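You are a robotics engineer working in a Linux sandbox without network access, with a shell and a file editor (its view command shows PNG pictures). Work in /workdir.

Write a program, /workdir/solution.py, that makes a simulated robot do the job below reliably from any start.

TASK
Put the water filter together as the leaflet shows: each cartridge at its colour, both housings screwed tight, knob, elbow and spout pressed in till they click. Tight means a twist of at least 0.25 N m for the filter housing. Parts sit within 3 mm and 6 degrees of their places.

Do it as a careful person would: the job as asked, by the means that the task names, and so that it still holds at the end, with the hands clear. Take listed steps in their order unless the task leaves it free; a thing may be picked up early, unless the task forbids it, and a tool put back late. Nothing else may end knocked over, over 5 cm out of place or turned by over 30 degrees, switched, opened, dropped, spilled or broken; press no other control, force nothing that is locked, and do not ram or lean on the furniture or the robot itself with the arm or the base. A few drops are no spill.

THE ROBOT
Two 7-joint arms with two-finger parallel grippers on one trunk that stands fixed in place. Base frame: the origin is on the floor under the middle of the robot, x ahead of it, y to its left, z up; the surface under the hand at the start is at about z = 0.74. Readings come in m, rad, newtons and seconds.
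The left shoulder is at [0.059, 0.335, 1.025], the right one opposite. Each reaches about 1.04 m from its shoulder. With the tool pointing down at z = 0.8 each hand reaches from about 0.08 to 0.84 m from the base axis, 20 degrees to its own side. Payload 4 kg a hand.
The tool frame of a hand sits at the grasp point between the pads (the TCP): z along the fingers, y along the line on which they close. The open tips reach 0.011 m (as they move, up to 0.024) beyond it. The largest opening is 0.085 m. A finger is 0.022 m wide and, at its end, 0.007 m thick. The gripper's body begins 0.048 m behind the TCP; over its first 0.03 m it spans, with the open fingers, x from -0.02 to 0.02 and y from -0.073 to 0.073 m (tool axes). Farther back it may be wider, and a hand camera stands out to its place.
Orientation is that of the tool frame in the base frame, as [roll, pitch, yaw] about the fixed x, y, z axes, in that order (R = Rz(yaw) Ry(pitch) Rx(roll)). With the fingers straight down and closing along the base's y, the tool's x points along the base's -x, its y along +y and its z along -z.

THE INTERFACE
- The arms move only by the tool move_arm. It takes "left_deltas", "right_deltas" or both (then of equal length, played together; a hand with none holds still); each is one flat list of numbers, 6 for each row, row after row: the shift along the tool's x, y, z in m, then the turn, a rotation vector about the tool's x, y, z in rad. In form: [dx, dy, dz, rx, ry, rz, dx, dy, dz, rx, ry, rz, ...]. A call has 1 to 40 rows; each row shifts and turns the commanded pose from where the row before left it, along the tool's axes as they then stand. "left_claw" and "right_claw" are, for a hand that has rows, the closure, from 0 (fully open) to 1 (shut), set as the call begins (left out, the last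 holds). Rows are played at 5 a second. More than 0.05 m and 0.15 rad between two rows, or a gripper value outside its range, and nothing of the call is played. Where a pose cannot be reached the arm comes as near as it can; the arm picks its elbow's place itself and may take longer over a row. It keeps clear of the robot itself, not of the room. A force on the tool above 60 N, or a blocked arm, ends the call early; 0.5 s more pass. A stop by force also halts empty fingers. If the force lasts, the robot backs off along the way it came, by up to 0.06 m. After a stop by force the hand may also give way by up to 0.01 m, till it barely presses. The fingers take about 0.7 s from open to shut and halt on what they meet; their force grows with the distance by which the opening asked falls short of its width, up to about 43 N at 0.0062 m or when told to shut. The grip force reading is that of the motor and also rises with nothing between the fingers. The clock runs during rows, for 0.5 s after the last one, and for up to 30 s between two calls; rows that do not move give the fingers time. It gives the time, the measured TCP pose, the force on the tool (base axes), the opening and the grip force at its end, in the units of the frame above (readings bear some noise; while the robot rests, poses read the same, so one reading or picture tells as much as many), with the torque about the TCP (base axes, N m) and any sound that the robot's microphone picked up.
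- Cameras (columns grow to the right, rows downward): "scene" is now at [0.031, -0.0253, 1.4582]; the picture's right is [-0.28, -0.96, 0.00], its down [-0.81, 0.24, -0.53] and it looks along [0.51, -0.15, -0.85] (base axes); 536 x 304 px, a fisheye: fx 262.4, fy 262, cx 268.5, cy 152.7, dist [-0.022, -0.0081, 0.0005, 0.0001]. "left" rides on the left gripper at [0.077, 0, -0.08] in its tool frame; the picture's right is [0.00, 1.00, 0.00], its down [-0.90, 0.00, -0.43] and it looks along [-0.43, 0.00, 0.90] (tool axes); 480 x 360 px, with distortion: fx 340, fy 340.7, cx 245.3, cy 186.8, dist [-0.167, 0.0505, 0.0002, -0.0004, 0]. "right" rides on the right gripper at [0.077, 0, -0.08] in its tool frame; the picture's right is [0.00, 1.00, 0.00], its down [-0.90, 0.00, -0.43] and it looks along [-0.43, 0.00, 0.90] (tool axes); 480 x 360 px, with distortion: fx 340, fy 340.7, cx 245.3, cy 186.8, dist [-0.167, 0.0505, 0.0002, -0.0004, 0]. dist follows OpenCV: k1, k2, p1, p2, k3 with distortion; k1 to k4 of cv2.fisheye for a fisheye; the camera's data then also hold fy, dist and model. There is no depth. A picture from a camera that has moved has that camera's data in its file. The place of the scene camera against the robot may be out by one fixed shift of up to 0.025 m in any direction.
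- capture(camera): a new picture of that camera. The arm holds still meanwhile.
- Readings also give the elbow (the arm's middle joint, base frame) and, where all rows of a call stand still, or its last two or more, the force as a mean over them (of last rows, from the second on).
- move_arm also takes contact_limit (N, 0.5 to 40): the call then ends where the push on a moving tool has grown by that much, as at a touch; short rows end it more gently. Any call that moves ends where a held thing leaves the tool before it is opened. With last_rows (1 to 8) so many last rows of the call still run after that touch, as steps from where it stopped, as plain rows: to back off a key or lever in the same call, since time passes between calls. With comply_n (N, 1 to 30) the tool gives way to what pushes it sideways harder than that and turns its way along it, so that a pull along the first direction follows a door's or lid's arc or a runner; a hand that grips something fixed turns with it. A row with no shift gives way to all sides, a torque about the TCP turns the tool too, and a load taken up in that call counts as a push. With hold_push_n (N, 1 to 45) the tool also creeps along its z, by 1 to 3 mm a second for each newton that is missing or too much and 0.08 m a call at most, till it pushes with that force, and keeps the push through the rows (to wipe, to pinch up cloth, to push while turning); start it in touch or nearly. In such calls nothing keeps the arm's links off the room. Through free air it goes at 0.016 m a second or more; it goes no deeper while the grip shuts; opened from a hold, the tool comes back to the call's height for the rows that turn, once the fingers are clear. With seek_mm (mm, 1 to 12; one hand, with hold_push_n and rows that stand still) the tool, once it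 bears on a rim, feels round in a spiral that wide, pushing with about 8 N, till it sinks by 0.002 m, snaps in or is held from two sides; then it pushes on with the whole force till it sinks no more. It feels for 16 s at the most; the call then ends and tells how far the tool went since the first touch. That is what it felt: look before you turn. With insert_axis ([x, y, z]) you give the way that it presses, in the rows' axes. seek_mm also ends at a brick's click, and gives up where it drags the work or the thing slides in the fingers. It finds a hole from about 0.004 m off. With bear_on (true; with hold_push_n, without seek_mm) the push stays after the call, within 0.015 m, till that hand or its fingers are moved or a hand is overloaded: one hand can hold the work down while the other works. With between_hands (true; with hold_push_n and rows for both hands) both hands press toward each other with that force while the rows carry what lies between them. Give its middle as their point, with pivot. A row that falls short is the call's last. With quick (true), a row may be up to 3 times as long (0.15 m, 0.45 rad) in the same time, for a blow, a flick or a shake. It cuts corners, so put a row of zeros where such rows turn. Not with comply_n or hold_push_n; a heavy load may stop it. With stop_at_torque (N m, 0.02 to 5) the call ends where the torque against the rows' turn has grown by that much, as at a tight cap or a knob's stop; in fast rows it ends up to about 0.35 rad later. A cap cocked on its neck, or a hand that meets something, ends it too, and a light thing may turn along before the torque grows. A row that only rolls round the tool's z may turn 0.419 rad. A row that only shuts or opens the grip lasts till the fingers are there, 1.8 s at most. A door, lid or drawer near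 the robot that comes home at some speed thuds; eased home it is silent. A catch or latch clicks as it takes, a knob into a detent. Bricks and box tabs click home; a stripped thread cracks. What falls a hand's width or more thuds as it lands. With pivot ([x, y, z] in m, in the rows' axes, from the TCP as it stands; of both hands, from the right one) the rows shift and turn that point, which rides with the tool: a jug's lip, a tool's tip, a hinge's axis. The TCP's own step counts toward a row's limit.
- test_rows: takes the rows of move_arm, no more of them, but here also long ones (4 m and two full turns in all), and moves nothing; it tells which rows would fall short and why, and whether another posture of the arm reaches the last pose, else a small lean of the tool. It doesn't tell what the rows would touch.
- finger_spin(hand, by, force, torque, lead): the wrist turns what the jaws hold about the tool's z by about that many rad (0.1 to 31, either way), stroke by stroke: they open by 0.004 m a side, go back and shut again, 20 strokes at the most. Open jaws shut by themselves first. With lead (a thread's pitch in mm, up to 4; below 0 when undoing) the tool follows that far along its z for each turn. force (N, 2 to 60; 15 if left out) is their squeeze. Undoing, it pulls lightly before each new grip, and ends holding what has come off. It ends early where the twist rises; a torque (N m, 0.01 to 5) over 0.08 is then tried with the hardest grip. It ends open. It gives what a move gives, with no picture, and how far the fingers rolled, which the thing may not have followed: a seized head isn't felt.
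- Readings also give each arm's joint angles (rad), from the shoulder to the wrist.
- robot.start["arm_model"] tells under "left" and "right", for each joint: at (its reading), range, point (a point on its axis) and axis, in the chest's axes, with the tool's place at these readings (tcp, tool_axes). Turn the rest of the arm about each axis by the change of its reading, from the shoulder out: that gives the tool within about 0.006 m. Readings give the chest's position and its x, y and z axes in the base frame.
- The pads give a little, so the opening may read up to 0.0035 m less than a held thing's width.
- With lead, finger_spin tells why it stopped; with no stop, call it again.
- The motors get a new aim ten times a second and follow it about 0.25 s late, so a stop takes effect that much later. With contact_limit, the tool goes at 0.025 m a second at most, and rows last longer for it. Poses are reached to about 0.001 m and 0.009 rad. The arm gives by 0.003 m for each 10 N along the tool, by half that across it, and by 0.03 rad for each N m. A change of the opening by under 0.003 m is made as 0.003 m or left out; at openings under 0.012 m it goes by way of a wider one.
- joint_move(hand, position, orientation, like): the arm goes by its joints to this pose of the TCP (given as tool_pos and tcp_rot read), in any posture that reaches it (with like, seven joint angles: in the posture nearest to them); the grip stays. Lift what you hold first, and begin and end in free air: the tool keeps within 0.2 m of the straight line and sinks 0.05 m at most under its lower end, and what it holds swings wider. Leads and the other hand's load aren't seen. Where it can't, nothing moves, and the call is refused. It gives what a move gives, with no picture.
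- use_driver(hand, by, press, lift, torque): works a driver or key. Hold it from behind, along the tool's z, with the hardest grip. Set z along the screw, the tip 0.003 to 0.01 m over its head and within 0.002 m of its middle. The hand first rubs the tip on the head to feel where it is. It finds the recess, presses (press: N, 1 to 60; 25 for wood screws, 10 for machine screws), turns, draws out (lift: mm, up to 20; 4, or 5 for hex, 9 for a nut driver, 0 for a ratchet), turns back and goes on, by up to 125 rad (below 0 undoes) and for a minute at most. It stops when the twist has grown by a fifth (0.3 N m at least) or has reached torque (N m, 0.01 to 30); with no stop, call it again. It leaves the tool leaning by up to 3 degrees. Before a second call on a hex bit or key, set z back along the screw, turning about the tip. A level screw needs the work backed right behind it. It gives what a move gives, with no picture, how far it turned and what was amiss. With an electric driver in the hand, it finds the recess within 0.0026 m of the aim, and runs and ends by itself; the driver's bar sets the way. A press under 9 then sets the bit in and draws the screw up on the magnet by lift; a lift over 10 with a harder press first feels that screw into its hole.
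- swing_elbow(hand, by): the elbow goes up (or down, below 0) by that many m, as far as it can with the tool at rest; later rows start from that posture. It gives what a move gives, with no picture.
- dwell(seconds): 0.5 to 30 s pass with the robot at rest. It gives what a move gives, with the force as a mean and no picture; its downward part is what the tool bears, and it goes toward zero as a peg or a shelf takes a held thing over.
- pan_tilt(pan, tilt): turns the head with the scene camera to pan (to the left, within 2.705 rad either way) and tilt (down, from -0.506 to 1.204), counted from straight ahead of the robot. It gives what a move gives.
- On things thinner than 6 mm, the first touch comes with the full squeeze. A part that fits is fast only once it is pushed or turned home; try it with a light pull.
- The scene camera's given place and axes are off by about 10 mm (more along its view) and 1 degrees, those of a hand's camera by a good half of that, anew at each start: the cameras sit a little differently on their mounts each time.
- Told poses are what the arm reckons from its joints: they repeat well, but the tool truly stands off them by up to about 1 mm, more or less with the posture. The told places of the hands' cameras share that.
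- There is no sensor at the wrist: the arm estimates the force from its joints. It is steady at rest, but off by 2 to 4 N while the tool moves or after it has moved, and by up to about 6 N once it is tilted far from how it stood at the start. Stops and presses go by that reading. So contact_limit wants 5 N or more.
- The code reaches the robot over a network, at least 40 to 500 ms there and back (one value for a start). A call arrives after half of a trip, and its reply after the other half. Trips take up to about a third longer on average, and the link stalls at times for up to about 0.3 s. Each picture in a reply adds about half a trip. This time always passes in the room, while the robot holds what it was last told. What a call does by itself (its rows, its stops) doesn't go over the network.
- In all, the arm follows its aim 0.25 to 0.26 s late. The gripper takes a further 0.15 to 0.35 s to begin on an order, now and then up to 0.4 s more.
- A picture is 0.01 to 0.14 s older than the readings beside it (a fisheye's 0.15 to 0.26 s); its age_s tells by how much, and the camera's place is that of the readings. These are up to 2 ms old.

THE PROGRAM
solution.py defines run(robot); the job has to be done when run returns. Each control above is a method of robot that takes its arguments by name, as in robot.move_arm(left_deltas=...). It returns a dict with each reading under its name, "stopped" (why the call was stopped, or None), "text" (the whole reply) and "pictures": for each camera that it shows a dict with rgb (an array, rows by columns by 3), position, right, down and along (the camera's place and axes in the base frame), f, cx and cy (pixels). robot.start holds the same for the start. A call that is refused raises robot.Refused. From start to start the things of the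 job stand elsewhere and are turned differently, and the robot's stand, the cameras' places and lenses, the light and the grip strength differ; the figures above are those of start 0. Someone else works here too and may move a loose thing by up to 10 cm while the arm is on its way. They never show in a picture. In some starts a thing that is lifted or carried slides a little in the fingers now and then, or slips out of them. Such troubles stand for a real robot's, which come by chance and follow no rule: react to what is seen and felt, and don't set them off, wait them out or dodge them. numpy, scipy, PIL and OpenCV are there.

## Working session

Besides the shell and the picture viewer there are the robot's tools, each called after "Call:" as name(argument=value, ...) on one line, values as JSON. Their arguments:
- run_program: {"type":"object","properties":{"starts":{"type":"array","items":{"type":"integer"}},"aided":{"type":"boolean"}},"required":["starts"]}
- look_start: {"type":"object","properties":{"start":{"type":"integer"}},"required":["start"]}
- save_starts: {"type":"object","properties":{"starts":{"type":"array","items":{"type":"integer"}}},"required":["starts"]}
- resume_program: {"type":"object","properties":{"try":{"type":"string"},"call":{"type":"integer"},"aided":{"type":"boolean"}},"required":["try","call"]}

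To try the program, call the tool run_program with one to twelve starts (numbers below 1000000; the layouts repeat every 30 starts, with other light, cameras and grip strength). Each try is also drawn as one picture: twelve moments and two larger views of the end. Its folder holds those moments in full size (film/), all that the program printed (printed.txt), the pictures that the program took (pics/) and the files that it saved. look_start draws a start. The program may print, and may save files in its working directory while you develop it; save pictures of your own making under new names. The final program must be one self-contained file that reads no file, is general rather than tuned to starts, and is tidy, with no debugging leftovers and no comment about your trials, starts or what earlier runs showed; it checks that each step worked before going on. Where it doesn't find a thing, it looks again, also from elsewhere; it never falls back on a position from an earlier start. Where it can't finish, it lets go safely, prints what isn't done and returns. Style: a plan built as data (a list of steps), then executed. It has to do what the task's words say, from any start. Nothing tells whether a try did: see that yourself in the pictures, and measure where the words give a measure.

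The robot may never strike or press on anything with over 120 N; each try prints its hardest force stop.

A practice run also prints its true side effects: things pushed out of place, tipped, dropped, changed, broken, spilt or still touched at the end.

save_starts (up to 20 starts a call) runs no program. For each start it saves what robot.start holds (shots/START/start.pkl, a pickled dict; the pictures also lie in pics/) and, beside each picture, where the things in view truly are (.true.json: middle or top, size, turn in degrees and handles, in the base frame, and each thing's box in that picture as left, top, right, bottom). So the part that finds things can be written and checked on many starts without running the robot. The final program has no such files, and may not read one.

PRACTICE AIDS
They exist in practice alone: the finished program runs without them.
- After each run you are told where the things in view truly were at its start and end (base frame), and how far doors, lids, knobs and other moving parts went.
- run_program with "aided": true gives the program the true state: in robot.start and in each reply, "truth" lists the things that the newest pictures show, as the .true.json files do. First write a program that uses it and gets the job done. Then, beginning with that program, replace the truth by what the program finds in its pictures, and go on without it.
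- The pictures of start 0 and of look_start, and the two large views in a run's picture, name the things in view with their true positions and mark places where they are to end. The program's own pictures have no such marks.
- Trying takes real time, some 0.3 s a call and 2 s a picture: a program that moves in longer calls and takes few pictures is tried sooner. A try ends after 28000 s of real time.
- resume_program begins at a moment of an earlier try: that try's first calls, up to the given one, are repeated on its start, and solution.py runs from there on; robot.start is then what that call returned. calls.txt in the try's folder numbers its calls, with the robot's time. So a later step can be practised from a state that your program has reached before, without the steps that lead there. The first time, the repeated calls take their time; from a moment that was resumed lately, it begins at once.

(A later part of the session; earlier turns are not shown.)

```bash
cd /workdir && cat src/00_head.py src/10_geometry.py src/20_solids.py src/30_things.py
```

```text
"""Assembles the water filter as its leaflet shows."""
from collections import namedtuple
from copy import copy
from functools import cached_property
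from itertools import compress, product

import cv2
import numpy as np
from scipy.spatial.transform import Rotation

# ---------------------------------------------------------------- geometry

UP = np.array([0.0, 0.0, 1.0])


def unit(v):
    v = np.asarray(v, float)
    return v / np.maximum(np.linalg.norm(v, axis=-1, keepdims=True), 1e-12)


def rotation(vec):
    """Rotation matrices of rotation vectors, of any leading shape."""
    vec = np.asarray(vec, float)
    return Rotation.from_rotvec(vec.reshape(-1, 3)).as_matrix().reshape(vec.shape[:-1] + (3, 3))


def about(axis, angle):
    """Rotations about one axis, given as 0, 1 or 2."""
    return rotation(np.asarray(angle, float)[..., None] * np.eye(3)[axis])


def pose(R=None, p=(0.0, 0.0, 0.0)):
    R = np.eye(3) if R is None else np.asarray(R, float)
    p = np.asarray(p, float)
    T = np.zeros(np.broadcast_shapes(R.shape[:-2], p.shape[:-1]) + (4, 4))
    T[..., :3, :3], T[..., :3, 3], T[..., 3, 3] = R, p, 1.0
    return T


def inverse(T):
    R = np.swapaxes(T[..., :3, :3], -1, -2)
    return pose(R, -(R @ T[..., :3, 3:])[..., 0])


def apply(T, points):
    """Points (n, 3) carried by a pose or by a stack of poses."""
    return np.asarray(points, float) @ np.swapaxes(T[..., :3, :3], -1, -2) + T[..., None, :3, 3]


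def place(T, point):
    return T[..., :3, :3] @ np.asarray(point, float) + T[..., :3, 3]


def shifted(T, shift):
    """The pose moved along the base's axes."""
    return pose(T[..., :3, :3], T[..., :3, 3] + shift)


def backed(T, distance):
    """The pose drawn back along its own z."""
    return shifted(T, -distance * T[..., :3, 2])


def nudged(T, step, centre=(0.0, 0.0, 0.0)):
    """The pose after a shift and a turn (six numbers, own axes) about its own point centre."""
    step = np.asarray(step, float)
    R = rotation(step[..., 3:])
    return T @ pose(R, step[..., :3] + centre - R @ np.asarray(centre, float))


def difference(A, B, centre=(0.0, 0.0, 0.0)):
    """The step that nudges pose A to pose B."""
    D = inverse(A) @ B
    return np.r_[place(D, centre) - centre, Rotation.from_matrix(D[:3, :3]).as_rotvec()]


def frame(z, x=None):
    """Axes with this z, and with x as near to the given one as may be."""
    z = unit(z)
    x = np.eye(3)[np.argmin(np.abs(z), axis=-1)] if x is None else np.asarray(x, float)
    x = unit(x - z * np.sum(x * z, axis=-1, keepdims=True))
    return np.stack([x, np.cross(z, x), np.broadcast_to(z, x.shape)], axis=-1)


def angle_between(a, b):
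    return np.arccos(np.clip(np.sum(unit(a) * unit(b), axis=-1), -1.0, 1.0))


def wrapped(angle):
    return (angle + np.pi) % (2 * np.pi) - np.pi


def spread_out(points, most):
    """The numbers of so many points that lie far from each other."""
    out, gaps = [], np.linalg.norm(points - points.mean(axis=0), axis=1)
    while len(out) < min(most, len(points)):
        out.append(gaps.argmax())
        gaps = np.minimum(gaps if len(out) > 1 else np.inf, np.linalg.norm(points - points[out[-1]], axis=1))
    return out


def mm(*values):
    return np.array(values, float) / 1000.0


# ---------------------------------------------------------------- shapes

BLUE, ORANGE, RED, DARK, WHITE, GREY, PLEATS, STEEL, GLASS, WOOD, MAT, BLACK, CLOTH, TABLE, BORDER = range(15)
RIMS, LIMBS = 1, 2


def rod(a, b, radius, colour, bore=0.0, edges=RIMS | LIMBS):
    """A cylinder from a to b, in mm; edges tells which of its edges are sharp enough to fit."""
    a, b = mm(*a), mm(*b)
    size = np.r_[mm(radius, bore), np.linalg.norm(b - a) / 2]
    return [(pose(frame(b - a), (a + b) / 2), size, False, colour, edges)]


def post(x, y, low, high, radius, colour, **more):
    return rod((x, y, low), (x, y, high), radius, colour, **more)


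def block(low, high, colour, edges=RIMS, T=np.eye(4)):
    """A box between two corners, in mm."""
    low, high = mm(*low), mm(*high)
    return [(T @ pose(p=(low + high) / 2), np.abs(high - low) / 2, True, colour, edges)]


def bend(centre, u, v, radius, angles, thickness, colour):
    """A round tube bent along a circle in the plane of u and v, in mm."""
    half = 0.6 * radius * abs(angles[1] - angles[0])
    u, v, out = np.array(u), np.array(v), []
    for a in angles:
        p = centre + radius * (np.cos(a) * u + np.sin(a) * v)
        t = half * (np.cos(a) * v - np.sin(a) * u)
        out += rod(p - t, p + t, thickness / 2, colour, edges=LIMBS)
    return out


class Solids:
    """Cylinders (radius, bore, half length) and boxes (half sizes), each with a pose and a colour."""

    def __init__(self, items):
        self.items = list(items)
        self.T, self.size, self.box, self.colour, self.edges = (np.array(c) for c in zip(*self.items))
        self.half = np.where(self.box[:, None], self.size, self.size[:, [0, 0, 2]])
        self.extent = np.einsum("kij,kj->ki", np.abs(self.T[:, :3, :3]), self.half)

    def at(self, T):
        return [(T @ item[0], *item[1:]) for item in self.items]

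    def along(self, a, b, radius):
        """The solids that may come within this radius of the line from a to b."""
        offset, line = self.T[:, :3, 3] - a, b - a
        gap = offset - np.clip(offset @ line / (line @ line), 0, 1)[:, None] * line
        return list(compress(self.items, np.linalg.norm(gap, axis=1) < radius + np.linalg.norm(self.half, axis=1)))

    def local(self, points):
        R = self.T[:, :3, :3]
        turned = points @ R.transpose(1, 0, 2).reshape(3, -1)
        return turned.reshape(points.shape[:-1] + (len(R), 3)) - np.einsum("kji,kj->ki", R, self.T[:, :3, 3])

    def distance(self, points, within=0.1):
        """Signed distance from each point to the nearest solid, as far as it is within the given range."""
        flat = points.reshape(-1, 3).T.astype(np.float32)
        out = np.full(flat.shape[1], within, np.float32)
        for T, size, box, extent in zip(self.T.astype(np.float32), self.size, self.box, self.extent + within):
            offset = flat - T[:3, 3:]
            near = np.flatnonzero(np.all(np.abs(offset) < extent[:, None], axis=0))
            if not len(near):
                continue
            x, y, z = T[:3, :3].T @ offset[:, near]
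            if box:
                gaps = [np.abs(x) - size[0], np.abs(y) - size[1], np.abs(z) - size[2]]
            else:
                radius = np.hypot(x, y)
                gaps = [np.maximum(radius - size[0], (size[1] or -1.0) - radius), np.abs(z) - size[2]]
            outside = np.sqrt(sum(np.maximum(g, 0.0) ** 2 for g in gaps))
            out[near] = np.minimum(out[near], outside + np.minimum(np.max(gaps, axis=0), 0.0))
        return out.reshape(points.shape[:-1])

    def cast(self, eye, rays, shrink=0.0):
        """Distance along each unit ray to the first opaque solid, and that solid's colour."""
        o = self.local(eye)
        d = self.local(eye + rays) - o
        d = np.where(np.abs(d) < 1e-9, 1e-9, d)
        half = self.size - shrink
        a, b = (-half - o) / d, (half - o) / d
        near, far = np.minimum(a, b), np.maximum(a, b)
        slope = d[..., 0] ** 2 + d[..., 1] ** 2
        middle = -(o[:, 0] * d[..., 0] + o[:, 1] * d[..., 1]) / slope
        miss = o[:, 0] ** 2 + o[:, 1] ** 2 - middle ** 2 * slope
        chord = np.sqrt(np.maximum(half[:, 0] ** 2 - miss, 0.0) / slope)
        bore = np.where(self.size[:, 1] > 0, self.size[:, 1] + shrink, 0.0)
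        hollow = np.sqrt(np.maximum(bore ** 2 - miss, 0.0) / slope)
        enter = np.maximum(near[..., 2], middle - chord)
        enter = np.where(np.abs(enter - middle) < hollow, middle + hollow, enter)
        enter = np.where(self.box, near.max(axis=-1), enter)
        leave = np.where(self.box, far.min(axis=-1), np.minimum(far[..., 2], middle + chord))
        hit = (enter < leave) & (enter > 0) & (half[:, 2] > 0) & (self.colour != GLASS)
        enter = np.where(hit, enter, np.inf)
        first = enter.argmin(axis=-1)
        depth = enter[np.arange(len(rays)), first]
        return depth, np.where(np.isfinite(depth), self.colour[first], TABLE)

    def outline(self, eye, spacing):
        """Points, tangents and solid numbers along the edges that may show from the eye."""
        out = []

        def line(a, b):
            n = int(np.clip(np.linalg.norm(b - a) / spacing, 1, 40))
            return a + (np.arange(n)[:, None] + 0.5) / n * (b - a), np.tile(unit(b - a), (n, 1))

        def circle(radius, z):
            a = np.linspace(0, 2 * np.pi, int(max(2 * np.pi * radius / spacing, 10)), endpoint=False)
            return (np.c_[radius * np.cos(a), radius * np.sin(a), np.full(len(a), z)],
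                    np.c_[-np.sin(a), np.cos(a), 0 * a])

        for k, ((T, size, box, _, edges), e) in enumerate(zip(self.items, self.local(eye))):
            curves = []
            if box and edges:
                for axis, s, t in product(range(3), (-1, 1), (-1, 1)):
                    if size[axis] > spacing and (size[2] > 0.001 or np.roll([1, s, t], axis)[2] > 0):
                        curves.append(line(size * np.roll([-1, s, t], axis), size * np.roll([1, s, t], axis)))
            if not box and edges & RIMS:
                curves += [circle(r, z) for r in size[:2] if r > 0 for z in (-size[2], size[2])]
            if not box and edges & LIMBS and np.hypot(*e[:2]) > 1.05 * size[0]:
                for side in (-1, 1):
                    a = np.arctan2(e[1], e[0]) + side * np.arccos(size[0] / np.hypot(*e[:2]))
                    foot = size[0] * np.array([np.cos(a), np.sin(a), 0.0])
                    curves.append(line(foot - size[2] * UP, foot + size[2] * UP))
            out += [(apply(T, p), t @ T[:3, :3].T, np.full(len(p), k)) for p, t in curves]
        return (np.concatenate(c) for c in zip(*out))

    def contour(self, eyes):
        """A few points on the borders that the cylinders show to each of the eyes (n, 3)."""
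        out, quarters = [], np.array([-0.75, -0.25, 0.25, 0.75])
        for (T, (radius, _, half), box, _, edges), e in zip(self.items, self.local(eyes).transpose(1, 2, 0)):
            wide = np.arccos(np.minimum(radius / np.hypot(e[0], e[1]), 1.0))[:, None]
            near, spots = half * np.sign(e[2])[:, None], []
            if edges & LIMBS and half > 0.005:
                spots += [(side * wide, half * (quarters if half > 0.008 else 0 * near)) for side in (-1, 1)]
            if edges & RIMS and radius > 0.007 and not box:
                spots += [(np.arange(8) * np.pi / 4, near), (wide * quarters, -near)]
            for turn, z in spots:
                a, z = np.broadcast_arrays(np.arctan2(e[1], e[0])[:, None] + turn, z)
                out.append(apply(T, np.stack([radius * np.cos(a), radius * np.sin(a), z], axis=-1)))
        return np.concatenate(out, axis=1)

    def balls(self, spacing=0.007):
        """Balls that fill the solids from inside, as rows of x, y, z, radius and colour."""
        out = []
        for (T, size, box, colour, _), half in zip(self.items, self.half):
            radius = half.min() if box or not size[1] else min(size[2], (size[0] - size[1]) / 2)
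            gap, half = max(spacing, radius), half - radius
            x, y, z = (np.linspace(-h, h, int(np.ceil(2 * h / gap - 0.2)) + 1) for h in half)
            turns = np.linspace(0, 2 * np.pi, int(2 * np.pi * half[0] / gap) + 1, endpoint=False)
            across = product(x, y) if box else zip(half[0] * np.cos(turns), half[0] * np.sin(turns))
            out += [np.r_[place(T, (*p, h)), radius, colour] for p in across for h in z]
        return np.array(out)

    def rims(self, radius=0.002):
        """Small balls in the corners of the thick cylinders, which the others leave empty."""
        out = [np.r_[place(T, (np.cos(a), np.sin(a), z) * (half - radius)), radius, colour]
               for (T, size, box, colour, _), half in zip(self.items, self.half)
               if not box and not size[1] and half.min() > 0.008 for z in (-1, 1) for a in np.arange(14) * np.pi / 7]
        return np.reshape(out, (-1, 5))


def carried(T, balls):
    return np.c_[apply(T, balls[:, :3]), balls[:, 3:]]


# ---------------------------------------------------------------- the gripper

FULL_OPENING = 0.0852


def fingertip(width):
    """How far the tips reach beyond the TCP at this opening."""
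    return np.sqrt(0.0575 ** 2 - (width / 2 - 0.0057) ** 2) - 0.0328


def pads(width):
    inner, tip, out = 500 * width, 1000 * fingertip(width), []
    for side in (-1, 1):
        a, b = side * inner, side * (inner + 6.5)
        out += block((-11, a, tip - 37.4), (11, b, tip - 5.7), BLACK)
        out += block((-5.3, a, tip - 11.4), (5.3, b, tip), BLACK)
        out += [item for x in (-5.3, 5.3) for item in rod((x, a, tip - 5.7), (x, b, tip - 5.7), 5.7, BLACK)]
    return out


def hand_body(width):
    """All of the hand behind its pads: the fingers' links, the palm, the cameras and the wrist."""
    inner, tip = 500 * width, 1000 * fingertip(width)
    swing = 0.8 * (1 - width / FULL_OPENING)
    knuckle = 30.6 + 31.7 * np.cos(swing - 0.12), -83.5 + 31.7 * np.sin(swing - 0.12)
    out = []
    for side in (-1, 1):
        out += block((-7.5, side * (inner + 3), tip - 42), (7.5, side * (inner + 13), tip - 6), BLACK, 0)
        out += rod((0, side * (inner + 8), tip - 41), (0, side * (inner + 31), tip - 52), 9, BLACK, edges=0)
        out += rod((0, side * (inner + 24), tip - 44), (0, side * knuckle[0], knuckle[1] - 8), 9, BLACK, edges=0)
        for x in (-13, 13):
            out += rod((x, side * (inner + 7.5), tip - 38), (x, side * 13.2, -77.5), 7, BLACK, edges=0)
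    out += block((-20, -42, -105), (20, 42, -62), BLACK, 0) + post(0, 0, -190, -78, 42, BLACK, edges=0)
    out += post(0, 0, -355, -125, 48, BLACK, edges=0) + block((30, -48, -172), (82, 48, -140), BLACK, 0)
    out += block((-55, -20, -130), (-33, 20, -92), BLACK, 0) + rod((35, 0, -125), (78, 0, -102), 9, BLACK, edges=0)
    return out + block((-14, -21, -34), (14, 21, -3), BLACK, 0, pose(about(1, -0.445), mm(77, 0, -80)))


def pad_balls(width):
    return mm(*((x, side * (500 * width + 3.3), 1000 * fingertip(width) - back, 3.3, 1000 * BLACK)
                for side, x, back in product((-1, 1), (-6.7, 0, 6.7), (3.3, 10, 17, 25, 33))))


def hand_balls(width):
    return np.r_[pad_balls(width), Solids(hand_body(width)).balls()]


def hand_solids(T, width):
    return Solids(pads(width) + hand_body(width)).at(T)
```

```bash
cd /workdir && cat src/35_kinds.py src/40_arm.py src/50_view.py
```

```text
# ---------------------------------------------------------------- the things (mm, z = 0 at each one's foot)

class Kind:
    """The shape of a thing, and the coloured balls that it is looked for by.

    A round thing looks the same however it is turned about its own z; a flat one can only stand upright.
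    """

    def __init__(self, name, solids, tints=(), marks=None, round=True, flat=False, stem=0):
        self.name, self.shape, self.round, self.flat = name, Solids(solids), round, flat
        self.balls = self.shape.balls(0.04 if flat else 0.007)
        centres, extent = self.shape.T[:, :3, 3], self.shape.extent
        self.middle = ((centres - extent).min(axis=0) + (centres + extent).max(axis=0)) / 2
        probes = Solids(marks).balls(0.022 if flat else 0.012) if marks else self.balls[np.isin(self.balls[:, 4], tints)]
        self.probes = probes if flat else probes[spread_out(probes[:, :3], 18)]
        self.heart = self.probes[:, :3].mean(axis=0)
        self.stem = stem / 1000
        self.balls = np.r_[self.balls, self.shape.rims()]
        self.bearing = self.balls[self.balls[:, 2] > self.stem]
        self.drawn = not self.shape.box.all()


def lines(points, radius, colour):
    return [item for a, b in zip(points, points[1:]) for item in rod(a, b, radius, colour)]


def oblong(x, y, z):
    return [(x, y, z), (-x, y, z), (-x, -y, z), (x, -y, z), (x, y, z)]


TABLE_HEIGHT = 0.74
BOSSES = {"pleated": (-45, 12), "resin": (45, 12)}
STANDS = (190, -115), (185, -35)
INLET, OUTLET, VALVE = (-105, 12), (105, 20), (105, -28)
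DECK, BOARD_TOP = 44, 12

BASE = Kind("filter base",
            block((-125, -50, BOARD_TOP), (125, 50, DECK), WHITE, 0)
            + block((19, -43, DECK - 14), (71, -25, DECK + 0.2), ORANGE)
            + [item for x, y in BOSSES.values() for item in post(x, y, DECK, 56, 21, DARK)
               + post(x, y, 56, 76, 4.75, DARK, edges=LIMBS)]
            + post(*INLET, DECK, 60, 10.8, BLUE) + post(*OUTLET, DECK, 60, 11, STEEL)
            + post(*VALVE, DECK, 50, 9, STEEL) + post(*VALVE, 50, 63, 3.5, STEEL, edges=LIMBS),
            marks=[item for x, y in BOSSES.values() for item in post(x, y, 28, 68, 18, DARK)]
            + post(*INLET, 43, 61, 8, BLUE) + rod((22, -34, DECK), (68, -34, DECK), 3, ORANGE)
            + lines([(-45, -34, DECK), (-105, -30, DECK)], 6, WHITE), round=False, flat=True)
BOARD = Kind("parts board",
             block((-300, -160, 0), (300, 120, 11), WOOD, 0) + block((-300, -160, 11), (300, 120, 11.5), MAT)
             + [block((x - 13.3, y - 13.3, 11), (x + 13.3, y + 13.3, 28), WOOD)[0] for x, y in STANDS]
             + [block((x - 28.4, -115.8, 11), (x + 28.4, -104.2, 19), WOOD)[0] for x in (-255, -170)], (WOOD,),
             round=False, flat=True)
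LEAFLET_FACE = pose(about(0, -np.pi / 6))
LEAFLET = Kind("leaflet", block((-211, 0, 0), (211, 55, 305), WHITE, 0, LEAFLET_FACE)
               + block((-211, 110, 0), (211, 197, 200), WHITE, 0),
               marks=Solids(lines([(-201, 0, 276), (-201, 0, 12), (201, 0, 12), (201, 0, 276)], 0.3, BLACK)
                            + lines([(-121, 0, 276), (-121, 0, 12)], 0.3, BLACK)
                            + lines([(-40, 0, 276), (-40, 0, 12)], 0.3, BLACK)
                            + lines([(-201, 0, 144), (80, 0, 144), (80, 0, 12)], 0.3, BLACK)
                            + lines([(-140, 0, 130), (-132, 0, 130), (-136, 0, 136)], 3, BLUE)
                            + lines([(-5, 0, 65), (37, 0, 63)], 2, BLUE)
                            + lines([(146, 0, 55), (160, 0, 55)], 2, ORANGE)).at(LEAFLET_FACE), round=False, flat=True)
TRAY = Kind("tray", block((-107, -142, 0), (107, 142, 28), WOOD, 0) + block((-115, -150, 28), (115, 150, 29.5), WOOD)
            + block((-85, -110, 30), (85, 110, 120), CLOTH, 0),
            marks=lines(oblong(105, 135, 28), 1, WOOD) + lines(oblong(126, 161, 28), 1, TABLE)
            + lines(oblong(15, 15, 50), 10, CLOTH), round=False, flat=True)
SEAL = Kind("sealing ring", post(0, 0, 0, 4, 25.75, RED, bore=21.6), (RED,))
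PLEATED = Kind("pleated cartridge",
               post(0, 0, 5, 77, 16.7, PLEATS, edges=LIMBS) + post(0, 0, 0, 5, 17, GREY) + post(0, 0, 77, 82, 17, GREY)
               + post(0, 0, 82, 92, 4.7, GREY),
               marks=post(0, 0, 5, 70, 12, PLEATS) + post(0, 0, 76, 84, 14, WHITE) + post(0, 0, 84, 92, 4, WHITE))
RESIN = Kind("resin cartridge", post(0, 0, 0, 82, 16.7, ORANGE) + post(0, 0, 82, 92, 4.6, ORANGE), (ORANGE,))
CENTRER = Kind("centring ring", post(0, 0, 0, 7, 20.9, DARK, bore=5), (DARK,))
HOUSING = Kind("filter housing",
               post(0, 0, 0, 23.5, 26.3, BLUE, bore=22) + post(0, 0, 23.5, 111, 24.4, GLASS), (BLUE,))
KNOB = Kind("valve knob", post(0, 0, 0, 18, 12.4, BLUE), (BLUE,))
ELBOW = Kind("inlet elbow",
             post(0, 0, 0, 14, 4.6, BLUE) + post(0, 0, 14, 28.5, 8.6, BLUE) + post(0, 0, 28.5, 42.5, 7.3, BLUE)
             + rod((0, 0, 36.8), (-24.5, 0, 36.8), 4.7, BLUE), (BLUE,), round=False, stem=14)
SPOUT = Kind("swan neck spout",
             post(0, 0, 0, 14, 4.6, STEEL) + post(0, 0, 14, 28.5, 8.7, STEEL)
             + post(0, 0, 28.5, 98.5, 3.9, STEEL, edges=LIMBS) + post(48, 0, 87, 98.5, 3.9, STEEL)
             + bend((24, 0, 98.5), (-1, 0, 0), (0, 0, 1), 24, (np.arange(8) + 0.5) * np.pi / 8, 7.8, STEEL),
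             (STEEL,), round=False, stem=14)


# ---------------------------------------------------------------- the arms' kinematics

class Arm:
    """Kinematics of one arm: a ball shoulder, an elbow and a ball wrist, with small offsets."""

    def __init__(self, model, chest):
        self.low, self.high = np.array(model["range"]).T
        self.points, self.axes = apply(chest, model["point"]), unit(model["axis"]) @ chest[:3, :3].T
        x, _, z = model["tool_axes"]
        self.tool = chest @ pose(frame(z, x), model["tcp"])
        links = self.links(-np.array(model["at"]))
        self.points = np.array([place(T, p) for T, p in zip(links, self.points)])
        self.axes = np.array([T[:3, :3] @ a for T, a in zip(links, self.axes)])
        self.tool = links[-1] @ self.tool
        self.signs = np.sign(self.axes[np.arange(7), [2, 1, 2, 1, 2, 1, 2]])
        self.shoulder = np.r_[self.points[0, :2], self.points[1, 2]]
        self.upper, self.fore = np.diff(self.points[[1, 3, 5], 2])
        self.hand = self.tool[2, 3] - self.points[5, 2]

    def links(self, q):
        """How each link is displaced from the model's posture at the joint angles q."""
        T, out = np.eye(4), []
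        for i in range(7):
            R = rotation(q[..., i, None] * self.axes[i])
            T = T @ pose(R, self.points[i] - R @ self.points[i])
            out.append(T)
        return out

    def forward(self, q):
        """Tool pose, elbow and wrist at the joint angles q."""
        links = self.links(np.asarray(q, float))
        return links[6] @ self.tool, place(links[3], self.points[3]), place(links[5], self.points[5])

    def sketch(self, T, swivel=0.0):
        """Joint angles, elbow, wrist and spare reach for tool poses, the offsets left out."""
        wrist = T[..., :3, 3] - self.hand * T[..., :3, 2]
        line = wrist - self.shoulder
        span = np.linalg.norm(line, axis=-1)
        spare = self.upper + self.fore - span
        span = np.minimum(span, self.upper + self.fore - 1e-4)
        line = unit(line)
        across = unit(np.cross(UP, line))
        lift = np.cos(swivel) * np.cross(line, across) + np.sin(swivel) * across
        along = (self.upper ** 2 - self.fore ** 2 + span ** 2) / (2 * span)
        height = np.sqrt(np.maximum(self.upper ** 2 - along ** 2, 1e-8))
        elbow = self.shoulder + along[..., None] * line + height[..., None] * lift
        bend = angle_between(elbow - self.shoulder, wrist - elbow)
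        upper = frame(elbow - self.shoulder, wrist - elbow)
        rest = np.swapaxes(upper @ about(1, bend), -1, -2) @ T[..., :3, :3] @ self.tool[:3, :3].T
        q = np.stack([*self.ball(upper), bend, *self.ball(rest)], axis=-1) * self.signs
        return q, elbow, wrist, spare

    @staticmethod
    def ball(R):
        return (np.arctan2(R[..., 1, 2], R[..., 0, 2]), np.arccos(np.clip(R[..., 2, 2], -1, 1)),
                np.arctan2(R[..., 2, 1], -R[..., 2, 0]))

    @staticmethod
    def flipped(q, joint):
        """The same posture with the ball joint that begins at this joint turned the other way."""
        q = q.copy()
        q[..., [joint, joint + 2]] = wrapped(q[..., [joint, joint + 2]] + np.pi)
        q[..., joint + 1] *= -1
        return q

    def margin(self, q):
        """Distance to the nearest joint end, the elbow's stretch left out."""
        room = np.minimum(q - self.low, self.high - q)
        room[..., 3] = self.high[3] - q[..., 3]
        return room.min(axis=-1)

    def solve(self, T, q):
        """The joint angles near q that reach the pose T, or None."""
        q = np.array(q, float)
        for _ in range(25):
            links = self.links(q)
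            tool = links[6] @ self.tool
            error = np.r_[T[:3, 3] - tool[:3, 3],
                          0.3 * Rotation.from_matrix(T[:3, :3] @ tool[:3, :3].T).as_rotvec()]
            if np.abs(error).max() < 3e-4:
                return q
            axes = np.array([L[:3, :3] @ a for L, a in zip(links, self.axes)])
            levers = tool[:3, 3] - np.array([place(L, p) for L, p in zip(links, self.points)])
            J = np.vstack([np.cross(axes, levers).T, 0.3 * axes.T])
            step = J.T @ np.linalg.solve(J @ J.T + 1e-4 * np.eye(6), error)
            q = np.clip(q + step * min(1.0, 0.3 / np.abs(step).max()), self.low, self.high)
        return None


# ---------------------------------------------------------------- pictures

# A weighting of red, green and blue that is higher on each colour than on what lies around it.
EDGE_CUES = {BLUE: (-1.0, 0.0, 1.0), ORANGE: (1.0, 0.0, -1.0), RED: (1.0, -1.0, 0.0), WOOD: (1.0, 0.0, -1.0),
             DARK: (-0.33, -0.34, -0.33), BLACK: (-0.33, -0.34, -0.33), WHITE: (0.33, 0.34, 0.33),
             MAT: (-1.0, 0.2, 0.3)}
NO_CONTRAST = {BLUE: (), ORANGE: (WOOD, RED), RED: (ORANGE,), WOOD: (ORANGE, RED), DARK: (BLACK, PLEATS, STEEL),
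               BLACK: (DARK, PLEATS, STEEL), WHITE: (TABLE, STEEL), MAT: (DARK, BLACK, BLUE, PLEATS, STEEL)}


def sample(image, pixels):
    """The image's values at pixels (n, m, 2), interpolated."""
    return cv2.remap(image, pixels.astype(np.float32), None, cv2.INTER_LINEAR, borderMode=cv2.BORDER_REPLICATE)


class Camera:
    """A lens, and the error of its mount as far as it has been measured."""

    def __init__(self, picture):
        self.focal = np.array([picture["f"], picture["fy"]])
        self.centre = np.array([picture["cx"], picture["cy"]])
        self.dist, self.fisheye = np.array(picture["dist"], float), picture["model"] == "fisheye"
        self.shape = picture["rgb"].shape[:2]
        self.correction = np.eye(4)

    def project(self, p):
        """Pixels of points in the camera's frame; those out of its field land far outside."""
        z = np.maximum(p[..., 2], 1e-4)
        x, y = p[..., 0] / z, p[..., 1] / z
        r2 = x * x + y * y
        if self.fisheye:
            r = np.sqrt(r2) + 1e-9
            t = np.arctan(r)
            gain = t * np.polyval(np.r_[self.dist[::-1], 1.0], t * t) / r
            x, y = x * gain, y * gain
        else:
            k1, k2, p1, p2, k3 = self.dist
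            r2 = np.minimum(r2, 1.6)
            gain = 1 + r2 * (k1 + r2 * (k2 + r2 * k3))
            x, y = (x * gain + 2 * p1 * x * y + p2 * (r2 + 2 * x * x),
                    y * gain + 2 * p2 * x * y + p1 * (r2 + 2 * y * y))
        pixels = np.stack([x, y], axis=-1) * self.focal + self.centre
        return np.where(p[..., 2:] > 0.01, np.clip(pixels, -2000, 2000), -2000.0)

    def rays(self, pixels):
        K = np.array([[self.focal[0], 0, self.centre[0]], [0, self.focal[1], self.centre[1]], [0, 0, 1]])
        undistort = cv2.fisheye.undistortPoints if self.fisheye else cv2.undistortPoints
        flat = undistort(np.asarray(pixels, float).reshape(-1, 1, 2), K, self.dist)[:, 0]
        return unit(np.c_[flat, np.ones(len(flat))])

    def inside(self, pixels, border=0):
        return np.all((pixels >= border) & (pixels <= np.array(self.shape[::-1]) - 1 - border), axis=-1)


class View:
    """One picture, with the place that it was taken from and the hands that may hide part of it."""

    def __init__(self, camera, picture, tool=None, hands=()):
        self.camera, self.tool, self.hands = camera, tool, list(hands)
        axes = np.column_stack([picture["right"], picture["down"], picture["along"]])
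        self.told = pose(Rotation.from_matrix(axes).as_matrix(), picture["position"])
        self.rgb = cv2.GaussianBlur(picture["rgb"].astype(np.float32), (0, 0), 0.6)

    @cached_property
    def maps(self):
        """For each colour, how many pixels deep in it each pixel lies; under BORDER, minus the way to a border."""
        grey = self.rgb.mean(axis=2)
        plain = np.ptp(self.rgb, axis=2) < 0.3 * grey + 5
        rgb = self.rgb / self.rgb[plain & (grey >= np.percentile(grey[plain], 70))].mean(axis=0)
        light = rgb.mean(axis=2)
        r, g, b = np.moveaxis(rgb / (3 * light[..., None] + 0.1), 2, 0)
        plain = (r - b < 0.09) & (b - r < 0.07)
        span = int(np.clip(0.03 * self.camera.focal[0] / (self.eye[2] - TABLE_HEIGHT), 15, 60)) | 1
        around = cv2.medianBlur(np.clip(160 * light[::4, ::4], 1, 255).astype(np.uint8), span) / 160
        contrast = light / cv2.resize(around, light.shape[::-1])
        grain = cv2.blur(np.abs(light - cv2.blur(light, (5, 5))), (7, 7)) / (light + 0.1)
        mottled = plain & ((grain > 1.2 * np.median(grain) + 0.008) | (np.abs(contrast - 1) > 0.12))
        smooth = np.clip(200 * np.sqrt(cv2.GaussianBlur(rgb, (0, 0), 0.8)), 0, 255).astype(np.uint8)
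        masks = {BLUE: (b - r > 0.09) & (b - g > 0.05), ORANGE: (r - b > 0.22) & (g - b > 0.07),
                 RED: (r - g > 0.13) & (g - b < 0.085), CLOTH: (g - r > 0.13) & (b - g < 0.05),
                 WOOD: (r - b > 0.055) & (r - b < 0.24), TABLE: np.abs(r - b) < 0.055,
                 DARK: plain & (contrast < 0.83) & (light < 0.6), WHITE: plain & (contrast > 1.12) & (light > 0.7),
                 BLACK: plain & (light < 0.93 * cv2.morphologyEx(light, cv2.MORPH_CLOSE, np.ones((7, 7)))),
                 PLEATS: mottled, STEEL: mottled, BORDER: cv2.Canny(smooth, 10, 22, L2gradient=True) > 0}
        maps = np.zeros((BORDER + 1,) + light.shape, np.int8)
        for colour, mask in masks.items():
            within, without = (cv2.distanceTransform(m.astype(np.uint8), cv2.DIST_L2, 3) for m in (mask, ~mask))
            maps[colour] = np.clip(np.rint(within - without), -127, 127)
        return maps

    def shows(self, point):
        """Whether a point lies in the picture and is not hidden by a hand."""
        pixel = self.project(point)
        return bool(self.camera.inside(pixel, 8)) and not self.fingers[int(pixel[1]), int(pixel[0])]

    @cached_property
    def fingers(self):
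        return self.cover(self.hands)

    def cover(self, solids):
        """The pixels that these solids take up."""
        mask, things = np.zeros(self.camera.shape, np.uint8), Solids(solids)
        a = np.arange(12) * np.pi / 6
        drum = np.array([(np.cos(t), np.sin(t), z) for t in a for z in (-1, 0, 1)])
        crate = np.array(list(product((-1, -0.5, 0, 0.5, 1), repeat=3)))
        for T, half, box, colour in zip(things.T, things.half, things.box, things.colour):
            pixels = self.project(apply(T, (crate if box else drum) * (half + 0.001)))
            pixels = pixels[self.camera.inside(pixels, -300)]
            if len(pixels) > 2 and colour != GLASS:
                cv2.fillConvexPoly(mask, cv2.convexHull(np.rint(pixels).astype(np.int32)), 1)
        return mask > 0

    @property
    def pose(self):
        return self.told @ self.camera.correction

    @property
    def eye(self):
        return self.pose[:3, 3]

    def project(self, points):
        return self.camera.project((points - self.eye) @ self.pose[:3, :3])

    def rays(self, pixels):
        return self.camera.rays(pixels) @ self.pose[:3, :3].T

    def edges(self, shape, T, others):
        """The visible colour borders of a shape at T: points (own frame), pixels, outward normals, solids."""
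        eye = self.eye
        pixel = np.linalg.norm(T[:3, 3] - eye) / self.camera.focal[0]
        own, tangents, solid = shape.outline(place(inverse(T), eye), max(4 * pixel, 0.0015))
        keep = self.camera.inside(self.project(apply(T, own)), 4)
        own, tangents, solid = own[keep], tangents[keep] @ T[:3, :3].T, solid[keep]
        if not len(own):
            return own, own[:, :2], own[:, :2], solid
        points, colour = apply(T, own), shape.colour[solid]
        middle = points.mean(axis=0)
        around = Solids(others + self.hands).along(eye, 1.5 * middle - 0.5 * eye, np.ptp(points, axis=0).max())
        world = Solids(shape.at(T) + around)
        rays, depth = unit(points - eye), np.linalg.norm(points - eye, axis=1)
        side = np.cross(tangents, rays)
        keep = (world.cast(eye, rays, 0.0003)[0] > depth) & (np.linalg.norm(side, axis=1) > 0.25)
        side = unit(side)
        plus, minus = (world.cast(eye, unit(rays + s * side / self.camera.focal[0]))[1] for s in (1.3, -1.3))
        keep &= ((plus == colour) != (minus == colour)) | (colour == GLASS)
        beyond = np.where(plus == colour, minus, plus)
        keep &= np.array([b not in NO_CONTRAST.get(c, ()) for c, b in zip(colour, beyond)])
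        pixels = self.project(points)
        outward = self.project(points + 1e-4 * side * np.where(plus == colour, -1, 1)[:, None]) - pixels
        normals = unit(self.project(points + 1e-4 * tangents) - pixels) @ np.array([[0, 1], [-1, 0]])
        normals *= np.sign(np.sum(normals * outward, axis=1))[:, None]
        return own[keep], pixels[keep], normals[keep], solid[keep]

    def nearest_steps(self, pixels, normals, colours, reach):
        """For each edge point, how far along its normal the picture steps in colour, and how strongly."""
        offsets = np.arange(-reach - 1.5, reach + 1.51, 0.5)
        line = pixels[:, None] + offsets[:, None] * normals[:, None]
        along = normals[:, None, ::-1] * [1, -1]
        profile = sum(sample(self.rgb, line + s * along) for s in (-1, 0, 1)) / 3
        fall = profile[:, :-4] - profile[:, 4:]
        cues = np.array([EDGE_CUES.get(c, (0, 0, 0)) for c in colours], float)
        signed = np.einsum("nmc,nc->nm", fall, cues)
        strength = np.where(cues.any(axis=1)[:, None], signed, np.linalg.norm(fall, axis=2) / 1.7)
        before, here, after, offsets = strength[:, :-2], strength[:, 1:-1], strength[:, 2:], offsets[3:-3]
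        peaks = np.where((here >= before) & (here > after), np.maximum(here, 0), 0)
        best = np.argmax(np.sqrt(peaks) * np.exp(-0.5 * (offsets / reach) ** 2), axis=1)
        a, b, c, peak = (v[np.arange(len(best)), best] for v in (before, here, after, peaks))
        return offsets[best] + np.clip(0.25 * (a - c) / np.minimum(a - 2 * b + c, -1e-6), -0.25, 0.25), peak


class Match:
    """A shape's edges in one view, each paired with the colour step that lies nearest in the picture."""

    def __init__(self, view, shape, T, others, reach):
        self.view = view
        self.points, pixels, self.normals, self.solid = view.edges(shape, T, others)
        self.colours = shape.colour[self.solid]
        self.offsets = strength = np.zeros(0)
        if len(pixels):
            self.offsets, strength = view.nearest_steps(pixels, self.normals, self.colours, reach)
        self.targets = pixels + self.offsets[:, None] * self.normals
        self.sure = np.clip((strength - 3.0) / 9.0, 0.0, 1.0)
        self.trust = np.where(np.isin(self.colours, (GLASS, PLEATS, STEEL)), 0.4, 1.0)
        self.weights = self.sure * self.trust * min(1.0, 6.0 / np.sqrt(len(pixels) + 1))

    def residuals(self, T, camera_pose=None):
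        camera_pose = self.view.pose if camera_pose is None else camera_pose
        pixels = self.view.camera.project(apply(inverse(camera_pose) @ T, self.points))
        return np.sum((pixels - self.targets) * self.normals, axis=1)


def least_squares(residuals, weights, x, spread, tolerance, rounds=4):
    """Robust fit of the numbers x, which are expected within spread of zero; tolerance in pixels."""
    x, spread = np.array(x, float), np.asarray(spread, float)
    r = residuals(x)
    J = np.column_stack([(residuals(x + 1e-5 * e) - r) / 1e-5 for e in np.eye(len(x))])
    start = x.copy()
    for _ in range(rounds):
        now = r + J @ (x - start)
        w = weights / (1 + (now / tolerance) ** 2) ** 2 / 0.5 ** 2
        x -= np.linalg.solve(J.T @ (J * w[:, None]) + np.diag(spread ** -2.0), J.T @ (w * now) + x / spread ** 2)
    return x
```

```bash
cd /workdir && cat src/55_search.py src/57_scene.py
```

```text
# ---------------------------------------------------------------- finding things in pictures

class Evidence:
    """Some views, without the parts of them that the hands and known things take up."""

    def __init__(self, views, known):
        self.views = views
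        self.covered = [view.fingers | view.cover(known) if known else view.fingers for view in views]

    def probe(self, centres, points_from, colours, radii, slack, unseen=0.25):
        """How well the points round each centre have their colours, from 0 to 1, in the views that show them."""
        total = count = None
        for view, covered in zip(self.views, self.covered):
            rows = np.flatnonzero(view.camera.inside(view.project(centres), -60 if unseen < 0.4 else -2000))
            points = points_from(view, rows)
            if total is None:
                total, count = (np.full((len(centres), points.shape[1]), v) for v in (unseen, 1.0))
            pixels = view.project(points)
            x, y = np.moveaxis(np.clip(np.rint(pixels), 0, np.array(covered.shape[::-1]) - 1).astype(int), -1, 0)
            scale = view.camera.focal[0] / np.linalg.norm(centres[rows] - view.eye, axis=1)[:, None]
            lack = (0.8 * radii * scale - view.maps[colours, y, x]) / ((0.6 * radii + slack) * scale + 1)
            shown = view.camera.inside(pixels) & ~covered[y, x]
            total[rows] += shown * np.clip(1 - lack, 0, 1)
            count[rows] += shown
        return total / count

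    def agreement(self, kind, T, slack, borders=True):
        """How well each pose of a thing agrees with the pictures, from 0 to 1."""
        centres, colours = place(T, kind.heart), kind.probes[:, 4].astype(int)
        fits = self.probe(centres, lambda view, rows: apply(T[rows], kind.probes[:, :3]), colours, kind.probes[:, 3],
                          slack, 0.45 if kind.flat else 0.25)
        score = np.mean([fits[:, colours == c].mean(axis=1) for c in set(colours)], axis=0)
        if not (borders and kind.drawn):
            return score
        back = inverse(T)
        sharp = self.probe(centres, lambda view, rows: apply(T[rows], kind.shape.contour(place(back[rows], view.eye))),
                           BORDER, 0.0, slack / 2)
        return np.sqrt(score * sharp.mean(axis=1))


def distinct(points, score, gap, most):
    """The numbers of the best scored points that keep a gap between them."""
    order, out = np.argsort(-score)[:3000], []
    while len(order) and len(out) < most:
        out.append(order[0])
        order = order[np.linalg.norm(points[order] - points[order[0]], axis=1) > gap]
    return np.array(out)


def guesses(kind, evidence, low, high, chance, count=4000):
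    """Poses that put some part of a thing where the pictures show its colour."""
    colour = next(c for c in (BLUE, RED, ORANGE, CLOTH, WHITE, DARK, STEEL) if c in kind.probes[:, 4])
    probes = kind.probes[kind.probes[:, 4] == colour]
    spots = chance.uniform(low, high, (int(np.clip(np.prod(high - low) / 0.008 ** 3, 20000, 100000)), 3))
    fit = evidence.probe(spots, lambda view, rows: spots[rows, None], colour, probes[:, 3].mean(), 0.004)[:, 0]
    best = distinct(spots, fit, 0.006, 200)
    odds = np.exp(10 * fit[best])
    spots = spots[chance.choice(best, count, p=odds / odds.sum())]
    lean = np.zeros(count) if kind.flat else chance.choice([0, 1, 1, 1, *chance.uniform(0, 2, 4)], count)
    R = about(2, chance.uniform(-np.pi, np.pi, count)) @ about(0, lean * np.pi / 2)
    R = R @ about(2, chance.uniform(-np.pi, np.pi, count))
    return pose(R, spots - (R @ probes[chance.integers(len(probes), size=count), :3, None])[..., 0])


def clearance(kind, T, ground):
    """How far a thing hovers over the ground at each pose; below zero where it sinks in."""
    return (ground.distance(apply(T, kind.bearing[:, :3]), 0.035) - kind.bearing[:, 3]).min(axis=-1)


def search(kind, evidence, T, ground, chance, most=5, slack=0.0015):
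    """Breeds guessed poses into the few that agree best with the pictures and rest on the ground."""
    size = np.linalg.norm(kind.probes[:, :3] - kind.heart, axis=1).max() + 0.005

    def rated(T, loose):
        score = evidence.agreement(kind, T, loose)
        return score if kind.flat else score - 15 * np.maximum(np.abs(clearance(kind, T, ground)) - loose, 0)

    if kind.flat:
        T[:, 2, 3] = TABLE_HEIGHT
    T = T[np.argsort(-evidence.agreement(kind, T, 0.008, False))[:1500]]
    score = rated(T, 0.008)
    for step, keep in zip(np.geomspace(0.008, 0.0008, 18), np.geomspace(80, most, 18).astype(int)):
        marks = np.c_[place(T, kind.heart), 0.015 * T[:, :3, 2], (0 if kind.round else 0.015) * T[:, :3, 0]]
        T = np.repeat(T[distinct(marks, score, 0.01, keep)][:, None], 200 // keep + 3, axis=1)
        change = chance.normal(size=T.shape[:2] + (6,)) * step * chance.uniform(0.2, 1.2, T.shape[:2] + (1,))
        change *= (chance.random(change.shape) < 0.6) * ([1, 1, 0, 0, 0, 1] if kind.flat else 1)
        change[:, -1, 3:] *= 1 if kind.flat else 2 * size / step
        change[:, 0] = 0
        R = rotation(change[..., 3:] / size) @ T[..., :3, :3]
        T = pose(R, place(T, kind.heart) + change[..., :3] - R @ kind.heart)
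        score = rated(T.reshape(-1, 4, 4), max(step, slack)).reshape(T.shape[:2])
        T, score = T[np.arange(len(T)), score.argmax(axis=1)], score.max(axis=1)
    order = np.argsort(-score)
    return T[order], score[order]


ADRIFT, RESTING = (0.004, 0.004, 0.004, 0.15, 0.15, 0.15), (0.004, 0.004, 0.0002, 0.002, 0.002, 0.15)
SLIDING, HELD = (0.002, 0.002, 1e-6, 1e-6, 1e-6, 0.01), (0.003, 0.0015, 0.003, 0.04, 0.1, 0.06)
LYING, STANDING = (0.002, 0.002, 0.0008, 0.03, 0.03, 0.06), (0.002, 0.002, 0.0008, 0.004, 0.004, 0.06)


class Fit:
    """A pose fitted to the edges in some views; spread tells how far it may shift and turn about the axes."""

    def __init__(self, kind, T, views, others, spread, reaches=(5, 4, 3, 2, 2), axes=None):
        self.T, self.share, self.found = T, 0.0, 0.0
        pivot = pose(axes, place(T, kind.middle))
        rest, x = inverse(pivot) @ T, np.zeros(6)

        def residuals(x):
            moved = nudged(pivot, x) @ rest
            return np.concatenate([match.residuals(moved) for match in matches])

        for reach in reaches:
            matches = [Match(view, kind.shape, nudged(pivot, x) @ rest, others, reach) for view in views]
            if sum(len(match.sure) for match in matches) < 8:
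                return
            x = least_squares(residuals, np.concatenate([match.weights for match in matches]), x, spread, reach / 2)
        hits = np.concatenate([match.sure for match in matches]) * (np.abs(residuals(x)) < 1.2)
        trust = np.concatenate([match.trust for match in matches])
        self.T, self.share, self.found = nudged(pivot, x) @ rest, hits @ trust / trust.sum(), hits.sum()


def follow(kind, T, views, others, spread, chance, axes=None):
    """The best of the fits from a pose and from those poses round it that agree best with the views."""
    pivot = pose(axes, place(T, kind.middle))
    guess = nudged(pivot, chance.normal(size=(1500, 6)) * spread) @ inverse(pivot) @ T
    score = Evidence(views, []).agreement(kind, guess, 0.0015)
    starts = [(T, (12, 9, 6, 4, 3, 2))] + [(t, (5, 4, 3, 2, 2)) for t in (T, *guess[np.argsort(-score)[:2]])]
    return max((Fit(kind, t, views, others, spread, reaches, axes) for t, reaches in starts),
               key=lambda fit: fit.share - 0.025 * np.linalg.norm(difference(pivot, fit.T @ inverse(T) @ pivot) / spread))


def calibrate(views, base, board, reaches):
    """Fits the cameras' mounts, the base and the board to the edges of these two."""
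    cameras = list({id(view.camera): view.camera for view in views}.values())
    x = np.r_[np.zeros(7), np.ravel([difference(np.eye(4), camera.correction) for camera in cameras])]
    spread = np.r_[0.02, 0.02, 0.005, 0.05, 0.02, 0.02, 0.05, np.tile([0.006] * 3 + [0.01] * 3, len(cameras))]

    def poses(x):
        mounts = {id(camera): nudged(np.eye(4), step) for camera, step in zip(cameras, x[7:].reshape(-1, 6))}
        return nudged(base, [*x[:3], 0, 0, x[3]]), nudged(board, [*x[4:6], x[2], 0, 0, x[6]]), mounts

    def residuals(x):
        *things, mounts = poses(x)
        return np.concatenate([match.residuals(things[k], match.view.told @ mounts[id(match.view.camera)])
                               for k, match in matches])

    for reach in reaches:
        at_base, at_board, _ = poses(x)
        matches = [(0, Match(view, BASE.shape, at_base, BOARD.shape.at(at_board), reach)) for view in views]
        matches += [(1, Match(view, BOARD.shape, at_board, BASE.shape.at(at_base), reach)) for view in views]
        x = least_squares(residuals, np.concatenate([match.weights for _, match in matches]), x, spread, reach / 2)
        for camera in cameras:
            camera.correction = poses(x)[2][id(camera)]
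    found = np.concatenate([match.sure for _, match in matches]) * (np.abs(residuals(x)) < 1.0)
    return *poses(x)[:2], found.mean()


# ---------------------------------------------------------------- what is known of the scene

class Body:
    """One thing, with its pose once it has been found."""

    def __init__(self, kind):
        self.kind, self.T, self.fast = kind, None, False
        self.last_seen = self.rest = None
        self.hunted = False

    @property
    def middle(self):
        return place(self.T, self.kind.middle)

    def lose(self):
        self.T, self.last_seen, self.hunted = None, self.middle, False

    def solids(self):
        return [] if self.T is None else self.kind.shape.at(self.T)


def best_views(views, point, most=6):
    return sorted((view for view in views if view.shows(point)), key=lambda view: np.linalg.norm(view.eye - point))[:most]


class Scene:
    """The things on the table, and how they are found in views."""

    def __init__(self, chance):
        self.chance = chance
        self.base, self.board, self.leaflet, self.tray = map(Body, (copy(BASE), BOARD, LEAFLET, TRAY))
        self.parts = [Body(kind) for kind in (RESIN, HOUSING, HOUSING, SEAL, SEAL, KNOB, ELBOW, SPOUT, PLEATED,
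                                              CENTRER, CENTRER)]

    def solids(self, *without):
        height = TABLE_HEIGHT if self.board.T is None else self.board.T[2, 3]
        table = block((250, -1500, -200), (1500, 1500, 0), TABLE, 0, pose(p=height * UP))
        bodies = [self.base, self.board, self.leaflet, self.tray] + self.parts
        return table + [item for body in bodies if body not in without for item in body.solids()]

    def join(self, part, seat):
        """Makes a part one with the base."""
        self.parts.remove(part)
        self.base.kind.shape = Solids(self.base.kind.shape.items + part.kind.shape.at(seat))

    def track_base(self, views, point):
        """Follows the base, which may slide on its board, and sets the views right by what they show of it.

        A point of it matters most. Returns the views that show it.
        """
        base, others, fits = self.base, self.solids(self.base, self.tray), {}
        for view in views:
            fit = follow(base.kind, base.T, [view], others, SLIDING, self.chance)
            if fit.share < 0.6:
                wider = follow(base.kind, base.T, [view], others, np.multiply(SLIDING, 5), self.chance)
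                fit = wider if wider.share > fit.share + 0.1 else fit
            if fit.share > 0.45 and fit.found > 20:
                fits[view] = fit
        if fits:
            base.T = max(fits.values(), key=lambda fit: fit.found).T
        for view, fit in fits.items():
            view.told = base.T @ inverse(fit.T) @ view.told
            self.anchor(view, point)
        return list(fits)

    def anchor(self, view, point):
        """Corrects a view's place by what it shows of the base round this point of it."""
        base, piece = self.base, copy(self.base.kind)
        gaps = np.array([Solids([item]).distance(point[None], 1.0)[0] for item in piece.shape.items])
        for radius in (0.08, 0.035):
            piece.shape, piece.middle = Solids(compress(base.kind.shape.items, gaps < radius)), point
            others = self.solids(base, self.tray) + list(compress(base.solids(), gaps >= radius))
            fit = Fit(piece, base.T, [view], others, (0.001,) * 3 + (0.002,) * 3, (3, 2, 2))
            if fit.found > 20:
                view.told = base.T @ inverse(fit.T) @ view.told

    def track(self, part, views, spread, axes=None, elsewhere=()):
        """Follows a part that is expected within spread of where it was, or elsewhere; tells whether it is there."""
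        others = self.solids(part, self.tray)
        fit = max((follow(part.kind, T, views, others, spread, self.chance, axes) for T in (part.T, *elsewhere)),
                  key=lambda fit: fit.share)
        if fit.share < 0.5:
            wider = follow(part.kind, part.T, views, others, np.multiply(spread, 3), self.chance, axes)
            fit = wider if wider.share > fit.share + 0.1 else fit
        if fit.share > 0.3:
            part.T = fit.T
        return fit.share > 0.3

    def find_station(self, views):
        """Finds the base and the board under it, and with them the errors of the cameras' mounts."""
        evidence = Evidence(views, [])
        guess = guesses(BASE, evidence, mm(300, -550, 780), mm(1000, 550, 800), self.chance)
        for T in search(BASE, evidence, guess, None, self.chance, slack=0.008)[0][:3]:
            for view in views:
                view.camera.correction = np.eye(4)
            base, board, share = calibrate(views, T, T, (16, 14, 12, 10, 8, 6, 4, 3, 2, 2))
            if share > 0.6:
                self.base.T, self.board.T = base, board
                return True
        return False

    def find_leaflet(self, views):
        """Looks for the leaflet's print behind the board."""
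        guess = nudged(self.board.T @ pose(p=mm(0, 160, 0)), self.chance.normal(size=(5000, 6)) * mm(40, 25, 0, 0, 0, 60))
        T, score = search(LEAFLET, Evidence(views, self.board.solids()), guess, None, self.chance)
        self.leaflet.T, self.leaflet.score = T[0], score[0]
        return score[0] > 0.3

    def find_tray(self, views):
        evidence = Evidence(views, self.board.solids() + self.leaflet.solids())
        middle = self.board.T[:3, 3]
        guess = guesses(TRAY, evidence, middle + mm(-400, -700, 20), middle + mm(400, 700, 80), self.chance)
        T, score = search(TRAY, evidence, guess, None, self.chance)
        fits = [Fit(TRAY, t, views, self.solids(self.tray), (0.02, 0.02, 1e-4, 1e-4, 1e-4, 0.2), (14, 10, 7, 5, 3, 2))
                for t in T[:3]]
        self.tray.T, self.tray.score = max(fits, key=lambda fit: fit.found).T, score[0]

    def standing(self, kind, low, high, ground):
        """Upright poses of a part all over a region, and in the stands if it has a stem."""
        x, y = np.meshgrid(*(np.arange(a, b, 0.006) for a, b in zip(low[:2], high[:2])))
        spots, eye = np.c_[x.ravel(), y.ravel(), np.full(x.size, TABLE_HEIGHT)], (low + high) / 2 + 30 * UP
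        if kind.stem:
            spots = np.repeat(apply(self.board.T, mm(*((*xy, 14) for xy in STANDS))), 300, axis=0)
        else:
            spots = eye + unit(spots - eye) * ground.cast(eye, unit(spots - eye))[0].clip(0, 31)[:, None]
        return pose(about(2, self.chance.uniform(-np.pi, np.pi, len(spots))), spots)

    def fit(self, part, T, views):
        """Fits a part freely, and then, if it seems to stand upright, standing on what is under it."""
        kind, others = part.kind, self.solids(part, self.tray)
        fit = Fit(kind, T, views, others, ADRIFT)
        if kind.stem or abs(fit.T[2, 2]) < 0.97:
            return fit
        R = frame(np.sign(fit.T[2, 2]) * UP, fit.T[:3, 0])
        T = pose(R, place(fit.T, kind.middle) - R @ kind.middle + 0.006 * UP)
        ground = Solids(others)
        for _ in range(3):
            T = shifted(T, -clearance(kind, T, ground) * UP)
        level = Fit(kind, T, views, others, RESTING, (3, 2, 2))
        return level if level.share > 0.85 * fit.share else fit

    def find(self, part, views, near=None):
        """Searches the views for a part, on and round the board or near a point; tells whether it was found."""
        kind = part.kind
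        corners = apply(self.board.T, mm(*oblong(450, 330, 0))) if near is None else near + mm((130,) * 3, (-130,) * 3)
        low, high = np.r_[corners.min(axis=0)[:2], TABLE_HEIGHT], np.r_[corners.max(axis=0)[:2], TABLE_HEIGHT + 0.11]
        known = [body for body in self.parts + [self.leaflet] if body is not part]
        evidence = Evidence(views, self.base.solids()[1:] + [item for body in known for item in body.solids()])
        ground = Solids(self.solids(part, self.tray))
        guess = np.r_[guesses(kind, evidence, low, high, self.chance), self.standing(kind, low, high, ground)]
        found, score = search(kind, evidence, guess, ground, self.chance)
        best, rating = None, 0.0
        for T in found[score > score[0] - 0.12]:
            showing = best_views(views, place(T, kind.heart))
            turned = nudged(T, (0, 0, 0, np.pi, 0, 0), kind.middle if kind is not HOUSING else kind.heart)
            for fit in (self.fit(part, t, showing) for t in ([T, turned] if kind.round else [T])):
                amiss = max(abs(clearance(kind, fit.T, ground)) - 0.003, 0)
                merit = fit.share * evidence.agreement(kind, fit.T[None], 0.002)[0] - 30 * amiss
                if merit > rating:
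                    best, rating = fit, merit
        part.rating = rating
        if rating > 0.2:
            part.T = best.T
            if kind in (SEAL, CENTRER, KNOB) and part.T[2, 2] < 0:
                part.T = nudged(part.T, (0, 0, 0, np.pi, 0, 0), kind.middle)
        return rating > 0.2
```

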